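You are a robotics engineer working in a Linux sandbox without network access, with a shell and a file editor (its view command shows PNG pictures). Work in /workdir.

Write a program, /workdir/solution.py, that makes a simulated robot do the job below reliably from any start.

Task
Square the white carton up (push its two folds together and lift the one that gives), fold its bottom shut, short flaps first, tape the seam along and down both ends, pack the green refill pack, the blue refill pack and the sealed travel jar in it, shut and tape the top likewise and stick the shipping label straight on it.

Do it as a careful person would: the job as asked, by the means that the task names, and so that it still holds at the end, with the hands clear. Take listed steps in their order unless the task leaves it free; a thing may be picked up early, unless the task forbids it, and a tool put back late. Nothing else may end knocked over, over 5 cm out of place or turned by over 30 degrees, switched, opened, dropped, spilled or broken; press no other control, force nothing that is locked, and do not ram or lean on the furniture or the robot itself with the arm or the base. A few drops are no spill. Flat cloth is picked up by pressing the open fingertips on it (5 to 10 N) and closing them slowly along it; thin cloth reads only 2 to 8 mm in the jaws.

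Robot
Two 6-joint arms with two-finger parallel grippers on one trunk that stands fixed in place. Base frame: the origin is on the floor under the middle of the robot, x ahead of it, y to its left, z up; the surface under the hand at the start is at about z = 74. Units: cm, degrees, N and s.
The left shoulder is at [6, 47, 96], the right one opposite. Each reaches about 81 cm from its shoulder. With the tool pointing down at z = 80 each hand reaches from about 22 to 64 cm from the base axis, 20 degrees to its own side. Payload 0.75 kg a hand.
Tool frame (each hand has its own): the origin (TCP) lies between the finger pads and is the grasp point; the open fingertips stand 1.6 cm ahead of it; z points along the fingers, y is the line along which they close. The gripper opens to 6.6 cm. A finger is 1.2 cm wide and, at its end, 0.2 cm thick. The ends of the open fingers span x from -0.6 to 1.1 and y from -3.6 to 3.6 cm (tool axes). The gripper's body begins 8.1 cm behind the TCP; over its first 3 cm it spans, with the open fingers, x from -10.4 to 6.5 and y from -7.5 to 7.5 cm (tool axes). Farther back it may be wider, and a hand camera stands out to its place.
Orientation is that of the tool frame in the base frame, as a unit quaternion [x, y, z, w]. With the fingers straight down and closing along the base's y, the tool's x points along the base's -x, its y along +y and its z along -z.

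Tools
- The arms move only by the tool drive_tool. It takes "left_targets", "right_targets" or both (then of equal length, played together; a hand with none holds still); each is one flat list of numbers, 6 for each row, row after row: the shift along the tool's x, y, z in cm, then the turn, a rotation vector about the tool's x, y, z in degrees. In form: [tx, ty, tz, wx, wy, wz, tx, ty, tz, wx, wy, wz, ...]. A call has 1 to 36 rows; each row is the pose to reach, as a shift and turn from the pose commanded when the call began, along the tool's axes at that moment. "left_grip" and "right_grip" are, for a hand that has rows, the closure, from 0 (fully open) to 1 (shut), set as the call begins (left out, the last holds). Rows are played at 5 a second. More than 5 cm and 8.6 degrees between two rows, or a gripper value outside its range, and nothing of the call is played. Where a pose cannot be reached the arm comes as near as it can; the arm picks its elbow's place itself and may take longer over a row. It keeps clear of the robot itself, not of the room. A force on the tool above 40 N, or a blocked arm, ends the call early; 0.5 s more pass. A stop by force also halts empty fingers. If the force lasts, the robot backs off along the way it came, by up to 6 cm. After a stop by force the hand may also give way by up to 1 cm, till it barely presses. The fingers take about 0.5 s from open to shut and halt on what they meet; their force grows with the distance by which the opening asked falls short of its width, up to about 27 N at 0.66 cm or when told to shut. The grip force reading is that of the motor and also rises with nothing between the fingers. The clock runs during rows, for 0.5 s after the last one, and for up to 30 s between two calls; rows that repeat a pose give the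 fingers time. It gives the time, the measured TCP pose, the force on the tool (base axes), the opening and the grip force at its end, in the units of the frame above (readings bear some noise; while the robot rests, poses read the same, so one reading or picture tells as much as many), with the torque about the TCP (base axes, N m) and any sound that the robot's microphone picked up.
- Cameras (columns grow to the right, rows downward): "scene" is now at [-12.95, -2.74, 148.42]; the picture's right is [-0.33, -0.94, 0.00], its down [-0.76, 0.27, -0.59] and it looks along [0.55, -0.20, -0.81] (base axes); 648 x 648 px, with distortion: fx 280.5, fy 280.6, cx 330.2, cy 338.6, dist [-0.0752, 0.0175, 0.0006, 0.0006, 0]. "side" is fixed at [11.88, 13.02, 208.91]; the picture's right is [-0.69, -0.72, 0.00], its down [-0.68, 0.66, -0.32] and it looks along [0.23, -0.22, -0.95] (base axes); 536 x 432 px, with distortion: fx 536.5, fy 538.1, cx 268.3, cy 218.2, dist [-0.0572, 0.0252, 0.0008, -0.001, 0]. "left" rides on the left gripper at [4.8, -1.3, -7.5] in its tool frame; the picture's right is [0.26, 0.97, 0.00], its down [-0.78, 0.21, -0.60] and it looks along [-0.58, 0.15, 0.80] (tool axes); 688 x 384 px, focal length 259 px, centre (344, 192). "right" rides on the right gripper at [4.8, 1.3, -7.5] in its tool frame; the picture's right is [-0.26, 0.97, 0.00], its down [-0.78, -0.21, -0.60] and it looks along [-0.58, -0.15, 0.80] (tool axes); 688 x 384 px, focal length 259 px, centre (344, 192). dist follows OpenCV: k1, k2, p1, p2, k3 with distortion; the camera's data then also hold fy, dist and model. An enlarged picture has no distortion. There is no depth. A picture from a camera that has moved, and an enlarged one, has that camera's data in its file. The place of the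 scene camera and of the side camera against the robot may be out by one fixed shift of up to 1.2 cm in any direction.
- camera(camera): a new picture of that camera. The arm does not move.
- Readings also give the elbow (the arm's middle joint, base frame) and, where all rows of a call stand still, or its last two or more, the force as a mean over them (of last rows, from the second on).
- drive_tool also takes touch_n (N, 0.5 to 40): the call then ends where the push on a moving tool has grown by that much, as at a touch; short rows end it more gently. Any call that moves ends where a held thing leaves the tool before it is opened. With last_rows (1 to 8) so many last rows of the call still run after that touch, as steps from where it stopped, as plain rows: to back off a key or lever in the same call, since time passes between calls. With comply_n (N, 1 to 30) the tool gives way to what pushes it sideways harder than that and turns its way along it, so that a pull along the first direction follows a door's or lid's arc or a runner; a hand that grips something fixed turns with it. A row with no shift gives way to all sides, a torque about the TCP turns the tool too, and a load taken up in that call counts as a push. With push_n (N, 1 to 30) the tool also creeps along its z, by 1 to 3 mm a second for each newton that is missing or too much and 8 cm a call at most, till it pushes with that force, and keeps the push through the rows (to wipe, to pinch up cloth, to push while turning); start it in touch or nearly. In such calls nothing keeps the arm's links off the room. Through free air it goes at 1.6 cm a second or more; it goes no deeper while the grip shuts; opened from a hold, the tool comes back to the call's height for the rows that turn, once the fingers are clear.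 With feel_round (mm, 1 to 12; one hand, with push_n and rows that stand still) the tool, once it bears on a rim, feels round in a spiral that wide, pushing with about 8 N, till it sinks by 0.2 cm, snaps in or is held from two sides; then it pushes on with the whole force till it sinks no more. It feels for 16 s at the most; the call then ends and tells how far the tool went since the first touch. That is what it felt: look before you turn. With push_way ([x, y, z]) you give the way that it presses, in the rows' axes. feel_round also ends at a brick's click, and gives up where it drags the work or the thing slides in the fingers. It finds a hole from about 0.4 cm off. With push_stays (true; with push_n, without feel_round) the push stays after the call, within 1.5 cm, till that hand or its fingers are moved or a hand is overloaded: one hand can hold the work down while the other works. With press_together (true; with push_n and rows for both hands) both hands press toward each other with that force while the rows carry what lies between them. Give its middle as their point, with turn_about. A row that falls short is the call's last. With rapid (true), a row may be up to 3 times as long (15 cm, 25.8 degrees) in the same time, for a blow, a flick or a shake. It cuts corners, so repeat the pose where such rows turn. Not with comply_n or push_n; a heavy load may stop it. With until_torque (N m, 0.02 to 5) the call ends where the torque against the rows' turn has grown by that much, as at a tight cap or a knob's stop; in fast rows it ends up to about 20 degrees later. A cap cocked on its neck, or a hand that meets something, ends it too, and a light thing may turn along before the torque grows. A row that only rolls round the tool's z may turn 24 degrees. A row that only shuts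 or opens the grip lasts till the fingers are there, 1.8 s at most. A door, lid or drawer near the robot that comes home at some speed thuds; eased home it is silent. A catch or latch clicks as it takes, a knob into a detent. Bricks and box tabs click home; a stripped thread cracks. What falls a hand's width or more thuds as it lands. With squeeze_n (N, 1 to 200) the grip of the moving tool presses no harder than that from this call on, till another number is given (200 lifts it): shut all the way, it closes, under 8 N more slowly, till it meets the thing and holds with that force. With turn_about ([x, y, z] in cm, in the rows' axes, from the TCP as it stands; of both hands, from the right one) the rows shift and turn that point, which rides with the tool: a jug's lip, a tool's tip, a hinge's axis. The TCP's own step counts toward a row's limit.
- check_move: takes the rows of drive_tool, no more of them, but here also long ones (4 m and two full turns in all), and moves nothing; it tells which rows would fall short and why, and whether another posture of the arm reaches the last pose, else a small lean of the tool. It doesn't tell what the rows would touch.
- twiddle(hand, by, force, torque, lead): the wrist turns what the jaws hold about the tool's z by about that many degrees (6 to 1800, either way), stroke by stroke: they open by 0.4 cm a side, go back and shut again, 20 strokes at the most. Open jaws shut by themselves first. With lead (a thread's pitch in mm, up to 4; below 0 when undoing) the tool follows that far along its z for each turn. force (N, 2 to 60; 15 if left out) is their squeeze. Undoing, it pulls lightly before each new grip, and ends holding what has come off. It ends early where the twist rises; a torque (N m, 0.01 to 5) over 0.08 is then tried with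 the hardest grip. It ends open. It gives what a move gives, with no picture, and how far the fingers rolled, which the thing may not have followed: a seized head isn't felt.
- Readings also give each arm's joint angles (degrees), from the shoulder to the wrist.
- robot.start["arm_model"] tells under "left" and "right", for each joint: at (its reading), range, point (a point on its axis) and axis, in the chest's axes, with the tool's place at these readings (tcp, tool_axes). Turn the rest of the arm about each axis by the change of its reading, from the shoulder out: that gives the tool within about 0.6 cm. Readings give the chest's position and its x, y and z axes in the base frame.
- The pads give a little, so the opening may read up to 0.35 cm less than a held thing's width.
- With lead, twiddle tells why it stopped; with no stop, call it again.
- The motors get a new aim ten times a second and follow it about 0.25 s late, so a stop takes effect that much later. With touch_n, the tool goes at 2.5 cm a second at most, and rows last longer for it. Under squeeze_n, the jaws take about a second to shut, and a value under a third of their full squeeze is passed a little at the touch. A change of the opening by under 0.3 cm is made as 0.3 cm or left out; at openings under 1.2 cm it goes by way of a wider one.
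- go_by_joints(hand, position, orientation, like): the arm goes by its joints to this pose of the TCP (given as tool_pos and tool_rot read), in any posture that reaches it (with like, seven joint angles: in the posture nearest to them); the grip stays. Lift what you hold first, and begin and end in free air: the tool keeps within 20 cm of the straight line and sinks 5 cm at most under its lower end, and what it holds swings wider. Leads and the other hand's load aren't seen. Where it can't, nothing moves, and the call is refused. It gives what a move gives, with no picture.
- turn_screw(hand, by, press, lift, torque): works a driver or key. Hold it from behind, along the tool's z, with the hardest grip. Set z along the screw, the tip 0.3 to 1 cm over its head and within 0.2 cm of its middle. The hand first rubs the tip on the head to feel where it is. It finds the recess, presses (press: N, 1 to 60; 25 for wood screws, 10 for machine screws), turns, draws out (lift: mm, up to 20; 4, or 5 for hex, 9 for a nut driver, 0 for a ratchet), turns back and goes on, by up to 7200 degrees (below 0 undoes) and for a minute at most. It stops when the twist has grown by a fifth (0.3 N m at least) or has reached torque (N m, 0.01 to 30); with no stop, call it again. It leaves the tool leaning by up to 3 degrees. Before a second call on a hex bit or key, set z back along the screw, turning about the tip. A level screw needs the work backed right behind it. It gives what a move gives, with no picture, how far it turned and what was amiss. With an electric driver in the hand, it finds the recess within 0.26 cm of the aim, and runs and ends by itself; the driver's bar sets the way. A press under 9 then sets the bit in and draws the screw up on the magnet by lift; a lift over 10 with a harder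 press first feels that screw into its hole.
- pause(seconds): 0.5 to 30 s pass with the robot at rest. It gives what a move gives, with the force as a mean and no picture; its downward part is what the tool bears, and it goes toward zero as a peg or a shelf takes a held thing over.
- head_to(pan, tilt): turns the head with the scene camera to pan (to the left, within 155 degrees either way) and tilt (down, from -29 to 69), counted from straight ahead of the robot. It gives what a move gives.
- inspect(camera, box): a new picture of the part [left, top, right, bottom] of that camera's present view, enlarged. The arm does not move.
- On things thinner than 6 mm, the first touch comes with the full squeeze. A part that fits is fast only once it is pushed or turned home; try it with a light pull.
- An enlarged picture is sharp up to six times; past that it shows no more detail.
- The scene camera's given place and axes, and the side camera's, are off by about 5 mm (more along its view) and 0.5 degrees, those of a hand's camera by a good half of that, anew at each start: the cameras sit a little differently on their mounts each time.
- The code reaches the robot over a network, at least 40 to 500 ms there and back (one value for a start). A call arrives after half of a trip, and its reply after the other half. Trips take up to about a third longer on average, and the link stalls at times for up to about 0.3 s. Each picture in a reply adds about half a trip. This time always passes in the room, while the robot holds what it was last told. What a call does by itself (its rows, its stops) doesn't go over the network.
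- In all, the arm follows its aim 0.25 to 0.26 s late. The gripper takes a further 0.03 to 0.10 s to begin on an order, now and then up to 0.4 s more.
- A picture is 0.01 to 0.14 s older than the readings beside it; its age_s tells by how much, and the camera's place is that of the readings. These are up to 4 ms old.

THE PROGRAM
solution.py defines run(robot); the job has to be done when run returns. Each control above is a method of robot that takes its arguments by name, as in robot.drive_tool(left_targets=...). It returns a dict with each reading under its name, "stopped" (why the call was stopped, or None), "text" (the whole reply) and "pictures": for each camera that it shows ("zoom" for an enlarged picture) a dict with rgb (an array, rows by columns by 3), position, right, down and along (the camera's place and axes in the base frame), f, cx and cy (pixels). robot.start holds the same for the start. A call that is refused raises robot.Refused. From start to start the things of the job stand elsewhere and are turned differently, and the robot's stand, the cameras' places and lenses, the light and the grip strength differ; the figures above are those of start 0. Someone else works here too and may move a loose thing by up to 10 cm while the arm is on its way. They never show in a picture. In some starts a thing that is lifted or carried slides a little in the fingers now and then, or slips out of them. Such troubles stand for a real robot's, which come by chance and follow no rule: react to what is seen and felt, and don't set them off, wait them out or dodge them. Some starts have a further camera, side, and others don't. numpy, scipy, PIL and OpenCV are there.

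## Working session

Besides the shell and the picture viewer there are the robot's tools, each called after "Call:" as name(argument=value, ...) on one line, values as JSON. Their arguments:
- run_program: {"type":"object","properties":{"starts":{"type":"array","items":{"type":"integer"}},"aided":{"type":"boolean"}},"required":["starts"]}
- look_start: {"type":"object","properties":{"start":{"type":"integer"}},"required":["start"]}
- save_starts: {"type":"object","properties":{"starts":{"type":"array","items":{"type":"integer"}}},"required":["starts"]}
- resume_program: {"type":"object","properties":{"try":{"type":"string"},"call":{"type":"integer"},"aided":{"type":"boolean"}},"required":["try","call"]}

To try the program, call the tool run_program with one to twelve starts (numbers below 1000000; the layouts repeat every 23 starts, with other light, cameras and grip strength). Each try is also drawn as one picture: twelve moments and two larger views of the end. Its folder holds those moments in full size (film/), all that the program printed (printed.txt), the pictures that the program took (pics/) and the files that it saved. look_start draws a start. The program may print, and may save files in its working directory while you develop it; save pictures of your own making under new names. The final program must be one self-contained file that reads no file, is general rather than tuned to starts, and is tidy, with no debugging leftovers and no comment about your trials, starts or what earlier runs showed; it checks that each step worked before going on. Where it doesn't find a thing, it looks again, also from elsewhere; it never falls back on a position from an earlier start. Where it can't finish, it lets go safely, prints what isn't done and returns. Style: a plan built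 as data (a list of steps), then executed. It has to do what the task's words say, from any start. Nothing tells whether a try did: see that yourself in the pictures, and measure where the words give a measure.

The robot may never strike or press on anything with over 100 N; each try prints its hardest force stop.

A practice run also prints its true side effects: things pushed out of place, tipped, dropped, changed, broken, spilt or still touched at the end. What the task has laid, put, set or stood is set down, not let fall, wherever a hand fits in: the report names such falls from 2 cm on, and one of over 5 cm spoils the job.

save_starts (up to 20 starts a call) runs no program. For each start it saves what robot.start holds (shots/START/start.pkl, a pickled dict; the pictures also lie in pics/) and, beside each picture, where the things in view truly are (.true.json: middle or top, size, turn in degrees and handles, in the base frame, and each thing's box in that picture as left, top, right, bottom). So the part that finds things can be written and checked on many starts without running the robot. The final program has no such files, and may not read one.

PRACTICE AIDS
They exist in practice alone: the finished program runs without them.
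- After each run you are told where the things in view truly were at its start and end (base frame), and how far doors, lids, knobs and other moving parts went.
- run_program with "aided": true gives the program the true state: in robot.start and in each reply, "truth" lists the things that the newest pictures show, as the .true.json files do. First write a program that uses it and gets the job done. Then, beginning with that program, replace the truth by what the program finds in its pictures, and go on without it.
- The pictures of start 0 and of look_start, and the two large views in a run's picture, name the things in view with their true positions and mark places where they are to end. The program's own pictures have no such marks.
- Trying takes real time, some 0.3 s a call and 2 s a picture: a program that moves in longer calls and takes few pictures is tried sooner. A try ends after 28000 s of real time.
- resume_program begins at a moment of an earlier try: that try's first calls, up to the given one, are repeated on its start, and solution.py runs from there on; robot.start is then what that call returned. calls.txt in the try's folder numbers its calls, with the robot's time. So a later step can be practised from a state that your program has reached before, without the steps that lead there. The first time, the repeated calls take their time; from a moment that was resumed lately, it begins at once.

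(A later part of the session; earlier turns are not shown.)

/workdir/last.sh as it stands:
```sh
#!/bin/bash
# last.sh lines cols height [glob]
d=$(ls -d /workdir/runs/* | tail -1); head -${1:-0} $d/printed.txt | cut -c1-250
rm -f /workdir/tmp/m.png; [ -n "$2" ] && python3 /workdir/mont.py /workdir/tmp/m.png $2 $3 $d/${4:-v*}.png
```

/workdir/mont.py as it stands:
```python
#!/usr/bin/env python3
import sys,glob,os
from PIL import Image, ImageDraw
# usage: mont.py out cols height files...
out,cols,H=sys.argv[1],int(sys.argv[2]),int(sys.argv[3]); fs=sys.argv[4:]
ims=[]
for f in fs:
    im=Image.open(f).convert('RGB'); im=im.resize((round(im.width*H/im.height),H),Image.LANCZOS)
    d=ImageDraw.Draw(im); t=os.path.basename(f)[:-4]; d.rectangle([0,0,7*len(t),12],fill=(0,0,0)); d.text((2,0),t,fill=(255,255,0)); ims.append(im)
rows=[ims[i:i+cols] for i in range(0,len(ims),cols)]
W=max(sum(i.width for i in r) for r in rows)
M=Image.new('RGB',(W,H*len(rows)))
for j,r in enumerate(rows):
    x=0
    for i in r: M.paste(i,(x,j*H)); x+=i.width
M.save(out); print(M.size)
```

Call:
resume_program(try="059_start16", call=342, aided=true)

```text
start 16: the program ran to its end; ended at 393 s after 62 calls; force stops 0; side effects: order box back bottom is still touched; order gun is still touched; order box front bottom is still touched; picture: runs/062_start16/film.png
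truly, at the start (base frame, cm): white carton middle [40.5, -11.3, 74.2], turned -81.0 degrees; refill pack middle [32.1, 13.5, 76.0], turned -77.0 degrees; white carton inside top [35.1, -12.2, 81.8], turned -81.0 degrees; refill pack middle [44.0, 13.0, 76.0], turned -51.0 degrees; sealed travel jar middle [36.9, 30.3, 79.1], turned 163.0 degrees; shipping label middle [58.4, 15.1, 81.5], turned -108.0 degrees; white carton left bottom flap middle [30.6, -9.3, 74.8], turned to 0.0 degrees (shut 90.0, open 0.0); white carton front bottom flap middle [30.7, -12.8, 74.2], turned to 0.0 degrees (shut 90.0, open 0.0); white carton left wall middle [40.0, -7.8, 74.8], turned to 2.0 degrees (shut 90.0, open 0.0); white carton back bottom flap middle [33.0, -27.6, 75.1], turned to 0.0 degrees (shut 90.0, open 0.0); white carton back wall middle [42.8, -26.1, 75.1], turned to 178.0 degrees (shut 90.0, open 0.0); white carton left top flap middle [49.3, -6.4, 74.8], turned to 0.0 degrees (shut 90.0, open 0.0); white carton front top flap middle [50.3, -9.8, 74.2], turned to 0.0 degrees (shut 90.0, open 0.0); white carton back top flap middle [52.6, -24.6, 75.1], turned to 0.0 degrees (shut 90.0, open 0.0)
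truly, at the end (base frame, cm): white carton middle [24.4, -11.9, 87.6], turned -115.0 degrees; refill pack middle [46.2, 30.3, 76.0], turned -90.0 degrees; white carton inside top [31.3, -15.2, 93.1], turned -115.0 degrees; refill pack middle [54.0, 30.2, 76.0], turned -90.0 degrees; sealed travel jar middle [38.9, 35.2, 79.1], turned 164.0 degrees; shipping label middle [58.4, 15.1, 81.5], turned -108.0 degrees; white carton back bottom flap middle [35.0, -16.4, 93.7], turned to 90.3 degrees (shut 90.0, open 0.0); white carton front bottom flap middle [27.8, -13.5, 93.9], turned to 87.0 degrees (shut 90.0, open 0.0); white carton left bottom flap middle [34.7, -8.4, 93.4], turned to 90.0 degrees (shut 90.0, open 0.0); white carton right bottom flap middle [28.1, -21.6, 93.3], turned to 90.0 degrees (shut 90.0, open 0.0); white carton back wall middle [38.5, -18.0, 87.7], turned to 88.3 degrees (shut 90.0, open 0.0); white carton left wall middle [36.2, -4.8, 87.7], turned to 91.7 degrees (shut 90.0, open 0.0); blue tape gun middle [36.1, -9.9, 109.8], turned 56.0 degrees; white carton right wall middle [26.7, -25.1, 87.6], turned to 91.7 degrees (shut 90.0, open 0.0); white carton front top flap middle [24.5, -11.9, 77.8], turned to 0.6 degrees (shut 90.0, open 0.0); white carton left top flap middle [36.3, -4.8, 78.2], turned to 0.0 degrees (shut 90.0, open 0.0)
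truly, parts that move: white carton left bottom flap turns from 90 (shut) to 0 (open) degrees: 0 at the start, 0 to 90 on the way, 90 at the end; white carton front bottom flap turns from 90 (shut) to 0 (open) degrees: 0 at the start, 0 to 87 on the way, 87 at the end; white carton left wall turns from 90 (shut) to 0 (open) degrees: 2 at the start, 2 to 91.8 on the way, 91.7 at the end; white carton back bottom flap turns from 90 (shut) to 0 (open) degrees: 0 at the start, 0 to 90.3 on the way, 90.3 at the end; white carton back wall turns from 90 (shut) to 0 (open) degrees: 178 at the start, 88.2 to 178 on the way, 88.3 at the end; white carton left top flap turns from 90 (shut) to 0 (open) degrees: 0 at the start, 0 to 0 on the way, 0 at the end; white carton front top flap turns from 90 (shut) to 0 (open) degrees: 0 at the start, -0.4 to 0.6 on the way, 0.6 at the end; white carton back top flap turns from 90 (shut) to 0 (open) degrees: 0 at the start, -2.8 to 0 on the way, -2.8 at the end
    box [ 31.65 -14.95  87.6 ] u [-0.43 -0.9   0.  ] yaw -116 v [-0. -0. -1.] {'bbf': 90, 'btf': -2, 'bw': 88, 'fbf': 87, 'ftf': 0, 'lbf': 90, 'lw': 92, 'rbf': 90, 'rw': 92}
 roller u 34.0 w 20.4 h -10.9 lean -6 side -0 F [-5.7, 1.7, -10.7] err [-0.38  0.01 -0.83] 
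[  0.74   3.94 -25.74] [ -5.53 -32.98   1.67]
(5, 9, 4, 50) 49 (-8, 8, 4, 50) 58 (-15, 5, 4, 35) 61 (-15.5, 0, 0, 20) 36 (-15, 0, -5, 10) -99 (-12.2, 0, -5.5, 10) 31 (-12.2, 0, 0, 20) 40 (-7, 0, 1.4, 35) 59 over roller u -16.7 w 0.6 h 2.7 lean 25 side 2 F [-6.2, -12.7, -14.4] err [-0.16  0.14 -0.97] 
out roller u -14.9 w 0.2 h -4.6 lean 10 side 1 F [-4.3, -10.0, -7.6] err [-0.16  0.34 -1.11] 
near roller u -14.1 w 0.3 h -6.3 lean 9 side 0 F [10.9, 25.3, 6.7] err [ 0.17  0.69 -2.18] 
MARK out 360
in roller u -13.1 w 0.4 h -6.2 lean 9 side 0 F [11.6, 26.6, 8.6] err [ 0.14  0.63 -2.17] 
in roller u -12.2 w 0.5 h -6.1 lean 9 side 0 F [11.4, 25.4, 6.8] err [ 0.21  0.66 -2.  ] 
in roller u -12.0 w 0.3 h -6.0 lean 10 side -0 F [9.8, 24.4, 5.7] err [ 0.21  0.59 -1.92] 
in roller u -12.3 w 0.1 h -5.9 lean 12 side -1 F [10.2, 24.3, 6.1] err [ 0.25  0.67 -1.89] 
    box [ 31.65 -14.95  87.6 ] u [-0.43 -0.9   0.  ] yaw -116 v [-0. -0. -1.] {'bbf': 90, 'btf': -2, 'bw': 88, 'fbf': 87, 'ftf': 0, 'lbf': 90, 'lw': 92, 'rbf': 90, 'rw': 92}
up roller u -12.6 w 0.4 h -4.3 lean 14 side -0 F [9.4, 15.0, -2.2] err [ 0.33  0.77 -2.31] 
up roller u -13.0 w 0.8 h -2.3 lean 19 side 1 F [10.5, 21.7, 7.2] err [ 0.35  0.66 -1.93] 
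up roller u -12.8 w 1.4 h -0.6 lean 21 side 2 F [10.0, 19.4, 5.8] err [ 0.36  0.59 -1.8 ] 
    box [ 31.65 -14.95  87.6 ] u [-0.43 -0.9   0.  ] yaw -116 v [-0. -0. -1.] {'bbf': 90, 'btf': -2, 'bw': 88, 'fbf': 87, 'ftf': 0, 'lbf': 90, 'lw': 92, 'rbf': 90, 'rw': 92}
top roller u -11.8 w 1.6 h 0.4 lean 25 side 2 F [7.3, 15.8, 4.8] err [ 0.26  0.47 -1.54] 
top roller u -11.0 w 1.8 h 1.3 lean 29 side 3 F [6.5, 14.0, 5.4] err [ 0.22  0.49 -0.99] 
top roller u -9.1 w 2.6 h 1.6 lean 32 side 4 F [6.4, 11.2, 5.2] err [ 0.44  0.06 -0.84] 
    box [ 31.45 -14.95  87.65] u [-0.43 -0.9  -0.  ] yaw -116 v [-0. -0. -1.] {'bbf': 90, 'btf': -3, 'bw': 88, 'fbf': 87, 'ftf': 1, 'lbf': 90, 'lw': 92, 'rbf': 90, 'rw': 92}
```

```bash
cd /workdir; ./last.sh 6 4 380 'v0[1-4]*'
```

```text
    box [ 31.65 -14.95  87.6 ] u [-0.43 -0.9   0.  ] yaw -116 v [-0. -0. -1.] {'bbf': 90, 'btf': -2, 'bw': 88, 'fbf': 87, 'ftf': 0, 'lbf': 90, 'lw': 92, 'rbf': 90, 'rw': 92}
 roller u 34.0 w 20.4 h -10.9 lean -6 side -0 F [-5.7, 1.7, -10.7] err [-0.38  0.01 -0.83] 
[  0.74   3.94 -25.74] [ -5.53 -32.98   1.67]
(5, 9, 4, 50) 49 (-8, 8, 4, 50) 58 (-15, 5, 4, 35) 61 (-15.5, 0, 0, 20) 36 (-15, 0, -5, 10) -99 (-12.2, 0, -5.5, 10) 31 (-12.2, 0, 0, 20) 40 (-7, 0, 1.4, 35) 59 over roller u -16.7 w 0.6 h 2.7 lean 25 side 2 F [-6.2, -12.7, -14.4] err [-0.16  0.14 -0
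out roller u -14.9 w 0.2 h -4.6 lean 10 side 1 F [-4.3, -10.0, -7.6] err [-0.16  0.34 -1.11] 
near roller u -14.1 w 0.3 h -6.3 lean 9 side 0 F [10.9, 25.3, 6.7] err [ 0.17  0.69 -2.18] 
(1520, 380)
```

```bash
cd /workdir; ls; ls dev; ls runs/062_start16 runs/062_start16/pics | head -60; cat runs/062_start16/printed.txt | head -60
```

```text
__pycache__
dev
last.sh
mk.sh
mont.py
pics
res.sh
runs
shots
solution.py
start0
tmp
e1.py
e10.py
e11.py
e12.py
e13.py
e14.py
e15.py
e16.py
e17.py
e18.py
e19.py
e2.py
e20.py
e21.py
e22.py
e23.py
e24.py
e25.py
e26.py
e27.py
e28.py
e29.py
e3.py
e30.py
e31.py
e32.py
e33.py
e34.py
e35.py
e36.py
e37.py
e38.py
e39.py
e4.py
e40.py
e5.py
e6.py
e7.py
e8.py
e9.py
gun0.py
kin.py
lay.py
lib0.py
lib1.py
viz.py
x0.py
x1.py
runs/062_start16:
calls.txt
film
film.png
mark_out.pkl
pics
printed.txt
solution.py
v01_out.json
v01_out.png
v02_wall.json
v02_wall.png
v03_edge.json
v03_edge.png
v04_top.json
v04_top.png
v05_r.json
v05_r.png
v06_l.json
v06_l.png

runs/062_start16/pics:
398_scene.json
398_scene.png
399_scene.json
399_scene.png
400_side.json
400_side.png
401_side.json
401_side.png
402_scene.json
402_scene.png
405_side.json
405_side.png
406_scene.json
406_scene.png
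408_side.json
408_side.png
409_scene.json
409_scene.png
411_side.json
411_side.png
412_scene.json
412_scene.png
414_side.json
414_side.png
415_scene.json
415_scene.png
416_zoom.json
416_zoom.png
418_side.json
418_side.png
419_scene.json
419_scene.png
421_side.json
421_side.png
422_scene.json
422_scene.png
424_side.json
424_side.png
    box [ 31.65 -14.95  87.6 ] u [-0.43 -0.9   0.  ] yaw -116 v [-0. -0. -1.] {'bbf': 90, 'btf': -2, 'bw': 88, 'fbf': 87, 'ftf': 0, 'lbf': 90, 'lw': 92, 'rbf': 90, 'rw': 92}
 roller u 34.0 w 20.4 h -10.9 lean -6 side -0 F [-5.7, 1.7, -10.7] err [-0.38  0.01 -0.83] 
[  0.74   3.94 -25.74] [ -5.53 -32.98   1.67]
(5, 9, 4, 50) 49 (-8, 8, 4, 50) 58 (-15, 5, 4, 35) 61 (-15.5, 0, 0, 20) 36 (-15, 0, -5, 10) -99 (-12.2, 0, -5.5, 10) 31 (-12.2, 0, 0, 20) 40 (-7, 0, 1.4, 35) 59 over roller u -16.7 w 0.6 h 2.7 lean 25 side 2 F [-6.2, -12.7, -14.4] err [-0.16  0.14 -0.97] 
out roller u -14.9 w 0.2 h -4.6 lean 10 side 1 F [-4.3, -10.0, -7.6] err [-0.16  0.34 -1.11] 
near roller u -14.1 w 0.3 h -6.3 lean 9 side 0 F [10.9, 25.3, 6.7] err [ 0.17  0.69 -2.18] 
MARK out 360
in roller u -13.1 w 0.4 h -6.2 lean 9 side 0 F [11.6, 26.6, 8.6] err [ 0.14  0.63 -2.17] 
in roller u -12.2 w 0.5 h -6.1 lean 9 side 0 F [11.4, 25.4, 6.8] err [ 0.21  0.66 -2.  ] 
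in roller u -12.0 w 0.3 h -6.0 lean 10 side -0 F [9.8, 24.4, 5.7] err [ 0.21  0.59 -1.92] 
in roller u -12.3 w 0.1 h -5.9 lean 12 side -1 F [10.2, 24.3, 6.1] err [ 0.25  0.67 -1.89] 
    box [ 31.65 -14.95  87.6 ] u [-0.43 -0.9   0.  ] yaw -116 v [-0. -0. -1.] {'bbf': 90, 'btf': -2, 'bw': 88, 'fbf': 87, 'ftf': 0, 'lbf': 90, 'lw': 92, 'rbf': 90, 'rw': 92}
up roller u -12.6 w 0.4 h -4.3 lean 14 side -0 F [9.4, 15.0, -2.2] err [ 0.33  0.77 -2.31] 
up roller u -13.0 w 0.8 h -2.3 lean 19 side 1 F [10.5, 21.7, 7.2] err [ 0.35  0.66 -1.93] 
up roller u -12.8 w 1.4 h -0.6 lean 21 side 2 F [10.0, 19.4, 5.8] err [ 0.36  0.59 -1.8 ] 
    box [ 31.65 -14.95  87.6 ] u [-0.43 -0.9   0.  ] yaw -116 v [-0. -0. -1.] {'bbf': 90, 'btf': -2, 'bw': 88, 'fbf': 87, 'ftf': 0, 'lbf': 90, 'lw': 92, 'rbf': 90, 'rw': 92}
top roller u -11.8 w 1.6 h 0.4 lean 25 side 2 F [7.3, 15.8, 4.8] err [ 0.26  0.47 -1.54] 
top roller u -11.0 w 1.8 h 1.3 lean 29 side 3 F [6.5, 14.0, 5.4] err [ 0.22  0.49 -0.99] 
top roller u -9.1 w 2.6 h 1.6 lean 32 side 4 F [6.4, 11.2, 5.2] err [ 0.44  0.06 -0.84] 
    box [ 31.45 -14.95  87.65] u [-0.43 -0.9  -0.  ] yaw -116 v [-0. -0. -1.] {'bbf': 90, 'btf': -3, 'bw': 88, 'fbf': 87, 'ftf': 1, 'lbf': 90, 'lw': 92, 'rbf': 90, 'rw': 92}
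```

View /workdir/tmp/m.png

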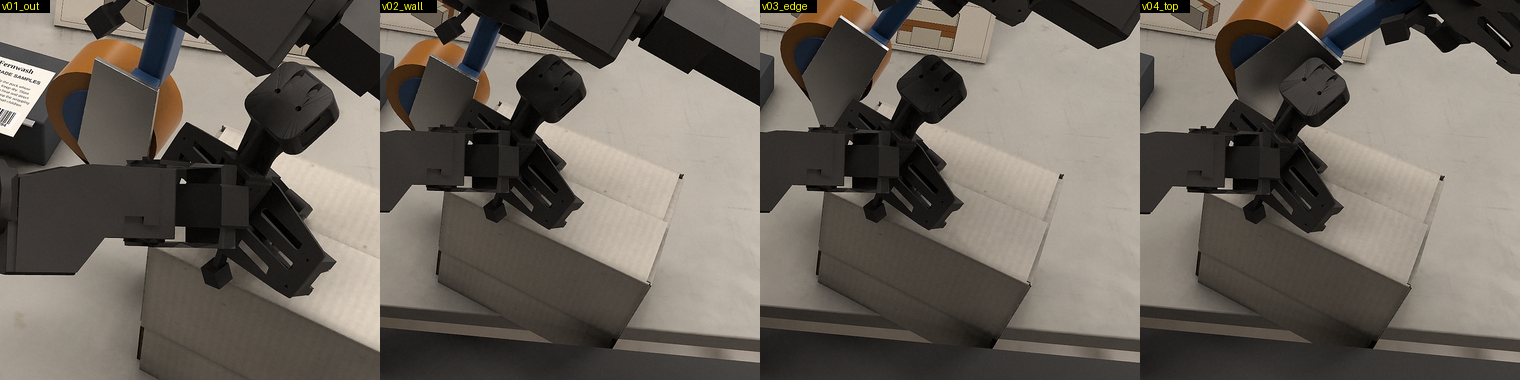

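```bash
cd /workdir; cat dev/lib1.py dev/gun0.py; cat mk.sh res.sh last.sh
```

```text
import numpy as np
from scipy.spatial.transform import Rotation as Rot
np.set_printoptions(precision=2, suppress=True, linewidth=160)
X,Y,Z=np.eye(3)
def unit(v):
    v=np.asarray(v,float); return v/np.linalg.norm(v)
def frame(z,y):
    z=unit(z); y=np.asarray(y,float); y=unit(y-z*(y@z)); return np.column_stack([np.cross(y,z),y,z])
def rot(axis,deg):
    x,y,z=unit(axis); a=np.radians(deg); K=np.array([[0,-z,y],[z,0,-x],[-y,x,0]])
    return np.eye(3)+np.sin(a)*K+(1-np.cos(a))*K@K
def rotvec(R): return np.degrees(Rot.from_matrix(R).as_rotvec())
DOWN=frame(-Z,Y)
SH={'left':np.array([6,47,96.]),'right':np.array([6,-47,96.])}
SG={'left':np.array([-1,1,1,-1,1,-1.]),'right':np.ones(6)}
LO=np.array([-175,-104,2,-175,-105,-175.]); HI=np.array([175,70,178,175,126,175.])
UP,FORE,HAND,BEND=30.594,30.0,19.97,11.31
TOOL=frame(X,Y)
def chain(h,q):
    q=np.array(q,float)*SG[h]
    R=rot(Z,q[0]); e=SH[h]+R@rot(Y,q[1]+BEND)@Z*UP
    R=R@rot(Y,q[1]+q[2]-90); w=e+R@X*FORE
    R=R@rot(X,q[3])@rot(Y,q[4])@rot(X,q[5])
    return e,w,w+R@X*HAND,R@TOOL
def fk(h,q): return chain(h,q)[2:]
def ik(h,p,R):
    w=np.array(p,float)-R[:,2]*HAND-SH[h]
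    r=np.hypot(w[0],w[1]); d=np.hypot(r,w[2]); c=(d*d-UP*UP-FORE*FORE)/(2*UP*FORE)
    if abs(c)>1: return []
    g=np.arccos(c); q0=np.degrees(np.arctan2(w[1],w[0]))
    q1=np.degrees(np.arctan2(r,w[2])-np.arctan2(FORE*np.sin(g),UP+FORE*np.cos(g)))-BEND
    q2=np.degrees(g)+BEND
    M=(rot(Z,q0)@rot(Y,q1+q2-90)).T@R@TOOL.T
    out=[]
    for s in(1,-1):
        q4=s*np.degrees(np.arccos(np.clip(M[0,0],-1,1)))
        q3=np.degrees(np.arctan2(s*M[1,0],-s*M[2,0])); q5=np.degrees(np.arctan2(s*M[0,1],s*M[0,2]))
        out.append(np.array([q0,q1,q2,q3,q4,q5])*SG[h])
    return out
def margin(q): return min((q-LO).min(),(HI-q).min())
import cv2, time
from PIL import Image
def project(p,P):
    P=np.asarray(P,float)-p['position']
    a=P@p['right']/(P@p['along']); b=P@p['down']/(P@p['along'])
    if 'dist' in p:
        k1,k2,p1,p2,k3=p['dist']; r2=a*a+b*b; g=1+k1*r2+k2*r2*r2
        a,b=a*g+2*p1*a*b+p2*(r2+2*a*a), b*g+p1*(r2+2*b*b)+2*p2*a*b
    return np.stack([p['f']*a+p['cx'],p.get('fy',p['f'])*b+p['cy']],-1)
def V(*a): return np.array(a,float)
class Bot:
    def __init__(s,robot):
        s.r=robot; s.last=robot.start; s.cmd={h:s.pose(h) for h in('left','right')}; s.cams=dict(robot.start.get('pictures') or {}); s.tr={}; s.note(robot.start); s.k=0
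    def note(s,r):
        for t in r.get('truth',[]) or []: s.tr[t['name'].replace('white carton ','')]=dict(t,time=r.get('time',s.last['time']))
    def pose(s,h): return np.array(s.last[h+'_tool_pos']),Rot.from_quat(s.last[h+'_tool_rot']).as_matrix()
    def q(s,h): return np.delete(s.last[h+'_joint angles'],2)
    def rows(s,h,path):
        p0,R0=s.cmd[h]
        return [float(x) for p,R in path for x in (*(R0.T@(p-p0)),*rotvec(R0.T@R))]
    def play(s,paths,lg=None,rg=None,**kw):
        N=max(len(p) for p in paths.values())
        paths={h:p+[p[-1]]*(N-len(p)) for h,p in paths.items()}
        for h in paths:
            q=s.q(h)
            for i,(p,R) in enumerate(paths[h]):
                c=ik(h,p,R)
                if not c: raise RuntimeError(('unreachable',h,i,p))
                q=min(c,key=lambda k:np.abs(k-q).sum())
                if margin(q)<0: raise RuntimeError(('limit',h,i,q))
        for a in range(0,N,36):
            args=dict(kw)
            for h in paths: args[h+'_targets']=s.rows(h,paths[h][a:a+36])
            if lg is not None: args['left_grip']=lg
            if rg is not None: args['right_grip']=rg
            s.last=s.r.drive_tool(**args); s.note(s.last)
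            extra=[l for l in s.last['text'].split('\n') if not l.startswith(('stops so far','time','left_','right_','left joints','right joints','chest','head'))]
            extra=[l for l in extra if 'changed by as much' not in l]
            if extra: print('TEXT',extra)
            if s.last['stopped'] or 'out of reach' in s.last['text']:
                for h in paths: s.cmd[h]=s.pose(h)
                break
            for h in paths: s.cmd[h]=paths[h][a:a+36][-1]
        return s.last
    def go(s,left=None,right=None,step=3.0,turn=7.0,hold=0,**kw):
        way={h:w for h,w in(('left',left),('right',right)) if w is not None}
        for h in way:
            if isinstance(way[h],tuple): way[h]=[way[h]]
        n=len(next(iter(way.values()))); paths={h:[] for h in way}; cur={h:s.cmd[h] for h in way}
        for i in range(n):
            tg={h:(np.array(way[h][i][0],float) if way[h][i][0] is not None else cur[h][0], way[h][i][1] if way[h][i][1] is not None else cur[h][1]) for h in way}
            k=max(1,*[int(np.ceil(max(np.linalg.norm(tg[h][0]-cur[h][0])/step,np.linalg.norm(rotvec(cur[h][1].T@tg[h][1]))/turn))) for h in way])
            for h in way:
                w=rotvec(cur[h][1].T@tg[h][1])
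                for j in range(1,k+1):
                    paths[h].append((cur[h][0]+(tg[h][0]-cur[h][0])*j/k, cur[h][1]@Rot.from_rotvec(np.radians(w)*j/k).as_matrix()))
                cur[h]=tg[h]
        for h in way: paths[h]+= [paths[h][-1]]*hold
        return s.play(paths,**kw)
    def by(s,left=None,right=None,**kw):
        return s.go(left=None if left is None else (s.cmd['left'][0]+left,None),right=None if right is None else (s.cmd['right'][0]+right,None),**kw)
    def grip(s,h,g,**kw): return s.go(**{h:(None,None),h[0]+'g':g},hold=4,**kw)
    def rep(s,tag='',hs=('left','right')):
        if isinstance(hs,str): hs=[hs]
        for h in hs:
            p,R=s.pose(h)
            print(tag,'t=%.1f'%s.last['time'],h[0],p,'err',p-s.cmd[h][0],np.round(rotvec(R@s.cmd[h][1].T),1),'F',s.last[h+'_contact_force'],'T',s.last[h+'_ft_torque'],'w',s.last[h+'_width'],'q',np.round(s.q(h)).astype(int))
    def save(s,p,name):
        import json
        s.k+=1; n='v%02d_%s'%(s.k,name); Image.fromarray(p['rgb']).save(n+'.png')
        json.dump({k:(v.tolist() if hasattr(v,'tolist') else v) for k,v in p.items() if k!='rgb'},open(n+'.json','w'))
    def cam(s,c,name=None):
        r=s.r.camera(camera=c); s.note(r); s.cams[c]=r['pictures'][c]
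        if name: s.save(s.cams[c],name)
        return s.cams[c]
    def zoom(s,c,P,half,name=None):
        p=s.cam(c) if c in('left','right') or c not in s.cams else s.cams[c]
        u,v=project(p,P); d=(np.array(P)-p['position'])@p['along']; h=p['f']*half/d
        H,W=p['rgb'].shape[:2]; hw=h*W/H
        u=np.clip(u,hw,W-hw); v=np.clip(v,h,H-h)
        r=s.r.inspect(camera=c,box=[int(max(0,u-hw)),int(max(0,v-h)),int(min(W,u+hw)),int(min(H,v+h))]); s.note(r)
        z=r['pictures']['zoom']
        if name: s.save(z,name)
        return z
    def show(s,*names):
        for n in names:
            t=s.tr.get(n)
            if t: print('    ',n,{k:v for k,v in t.items() if k in('centre','yaw','tilt','handles','now','time','size','pivot')})
    def angles(s):
        print('    ',' '.join('%s=%d'%(''.join(w[:2] if i==0 else w[0] for i,w in enumerate(n.split())),t['now']) for n,t in sorted(s.tr.items()) if 'now' in t and t['time']>=s.last['time']-0.01), [(t['centre'],t['yaw'],t['tilt']) for n,t in s.tr.items() if n=='white carton'])

    def best(s,h,p,R,q=None,home=False):
        q=s.q(h) if q is None else q
        c=[k for k in ik(h,p,R) if margin(k)>0]
        if not c: print('!! no posture',h,p,ik(h,p,R)); raise SystemExit
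        return min(c,key=lambda k:-k[4] if home else np.abs(k-q).sum())
    def jpath(s,h,qs,step=3.0,turn=7.0):
        q=s.best(h,*s.cmd[h]) if abs(s.q(h)[4])>8 else s.q(h); path=[]
        for k in qs:
            S=[fk(h,q+(k-q)*t) for t in np.linspace(0,1,11)]
            n=int(np.ceil(max(1,np.abs(k-q).max()/10,*[10*max(np.linalg.norm(A[0]-B[0])/step,np.linalg.norm(rotvec(A[1].T@B[1]))/turn) for A,B in zip(S,S[1:])])))
            path+=[fk(h,q+(k-q)*j/n) for j in range(1,n+1)]; q=k
        return path
    def jgo(s,left=None,right=None,step=3.0,turn=7.0,**kw):
        return s.play({h:s.jpath(h,[s.best(h,*w,home=True)],step,turn) for h,w in(('left',left),('right',right)) if w is not None},**kw)
    def mark(s,name,**v):
        import pickle
        pickle.dump(dict(n=s.r.n,cmd=s.cmd,tr=s.tr,v=v),open('mark_%s.pkl'%name,'wb')); print('MARK',name,s.r.n)
class Count:
    def __init__(s,r,n=0): s._r=r; s.n=n; s.start=r.start; s.Refused=r.Refused
    def __getattr__(s,k):
        f=getattr(s._r,k)
        def g(**kw):
            s.n+=1; return f(**kw)
        return g
def bot(robot):
    import pickle,base64
    st=pickle.loads(base64.b64decode(RESUME)) if 'RESUME' in globals() else None
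    b=Bot(Count(robot,st['n'] if st else 0)); b.v={}
    if st: b.cmd=st['cmd']; b.tr=st['tr']; b.v=st['v']
    return b
def gunpose(b):
    b.tr.pop('blue tape gun',None)
    for c in('side','scene','right'):
        b.cam(c)
        if 'blue tape gun' in b.tr: break
    else: print('    gun not seen'); return None,None
    t=b.tr['blue tape gun']; H=np.array(t['handles'][0]); C=np.array(t['centre']); print('    gun',H,C-H,t['yaw'],t['tilt']); return H,C
def pickgun(b):
    H,C=gunpose(b)
    a=rot(Z,b.tr['blue tape gun']['yaw'])@X; bb=np.cross(Z,a)
    def tool(p): return frame(rot(bb,p)@a,bb)
    R=tool(90); P=H
    b.go(right=(P+Z*10,R),rg=0.2)
    b.go(right=(P,R),step=1.5)
    b.grip('right',1)
    N=H+a*24-Z*2.9
    def at(th): return N+rot(bb,th)@(P-N)
    b.go(right=[(at(t)+Z*1.5-a*t/70*(H[0]-24),tool(90-t/70*25)) for t in range(10,71,10)],step=1.5)
    b.by(right=[0,0,4],step=1)
    b.go(right=(V(34,-50,104),DOWN),step=1.5,turn=4); gunpose(b)
O=V(0,-3.8,23.15)
def gun(roller,lean,yaw=0,side=0):
    R=rot(Z,yaw)@rot(Y,side)@rot(X,lean)@DOWN; return np.array(roller)-R@O,R
def press(b,h,d,F,step=0.4,n=14):
    d=unit(d)
    for i in range(n):
        b.by(**{h:d*step})
        if -np.array(b.last[h+'_contact_force'])@d>F: break
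    b.rep('press',h)

def seek(b,h,d,step=0.5,n=16,back=0.0,verbose=False):
    d=unit(d); b.by(**{h:d*1.2},step=0.6); S=[b.pose(h)[0]@d]
    for i in range(n):
        b.by(**{h:d*step}); S.append(b.pose(h)[0]@d)
        if len(S)>2 and S[-1]-S[-3]<step*0.9: break
    print('seek',h,np.diff(S)); b.rep('seek',h)
    return b.pose(h)[0]
#!/bin/bash
cat "$@" > /workdir/solution.py
python3 -m py_compile /workdir/solution.py
#!/bin/bash
# res.sh run mark [offset]: embed a saved state
python3 - "$1" "$2" "${3:-0}" <<'P'
import sys,base64,pickle,glob
f=glob.glob('/workdir/runs/%s*/mark_%s.pkl'%(sys.argv[1],sys.argv[2]))[0]; d=pickle.load(open(f,'rb')); d['n']+=int(sys.argv[3])
open('/workdir/solution.py','a').write('\nRESUME=%r\n'%base64.b64encode(pickle.dumps(d)).decode()); print(f.split('/')[-2],'call',d['n'])
P
#!/bin/bash
# last.sh lines cols height [glob]
d=$(ls -d /workdir/runs/* | tail -1); head -${1:-0} $d/printed.txt | cut -c1-250
rm -f /workdir/tmp/m.png; [ -n "$2" ] && python3 /workdir/mont.py /workdir/tmp/m.png $2 $3 $d/${4:-v*}.png
```

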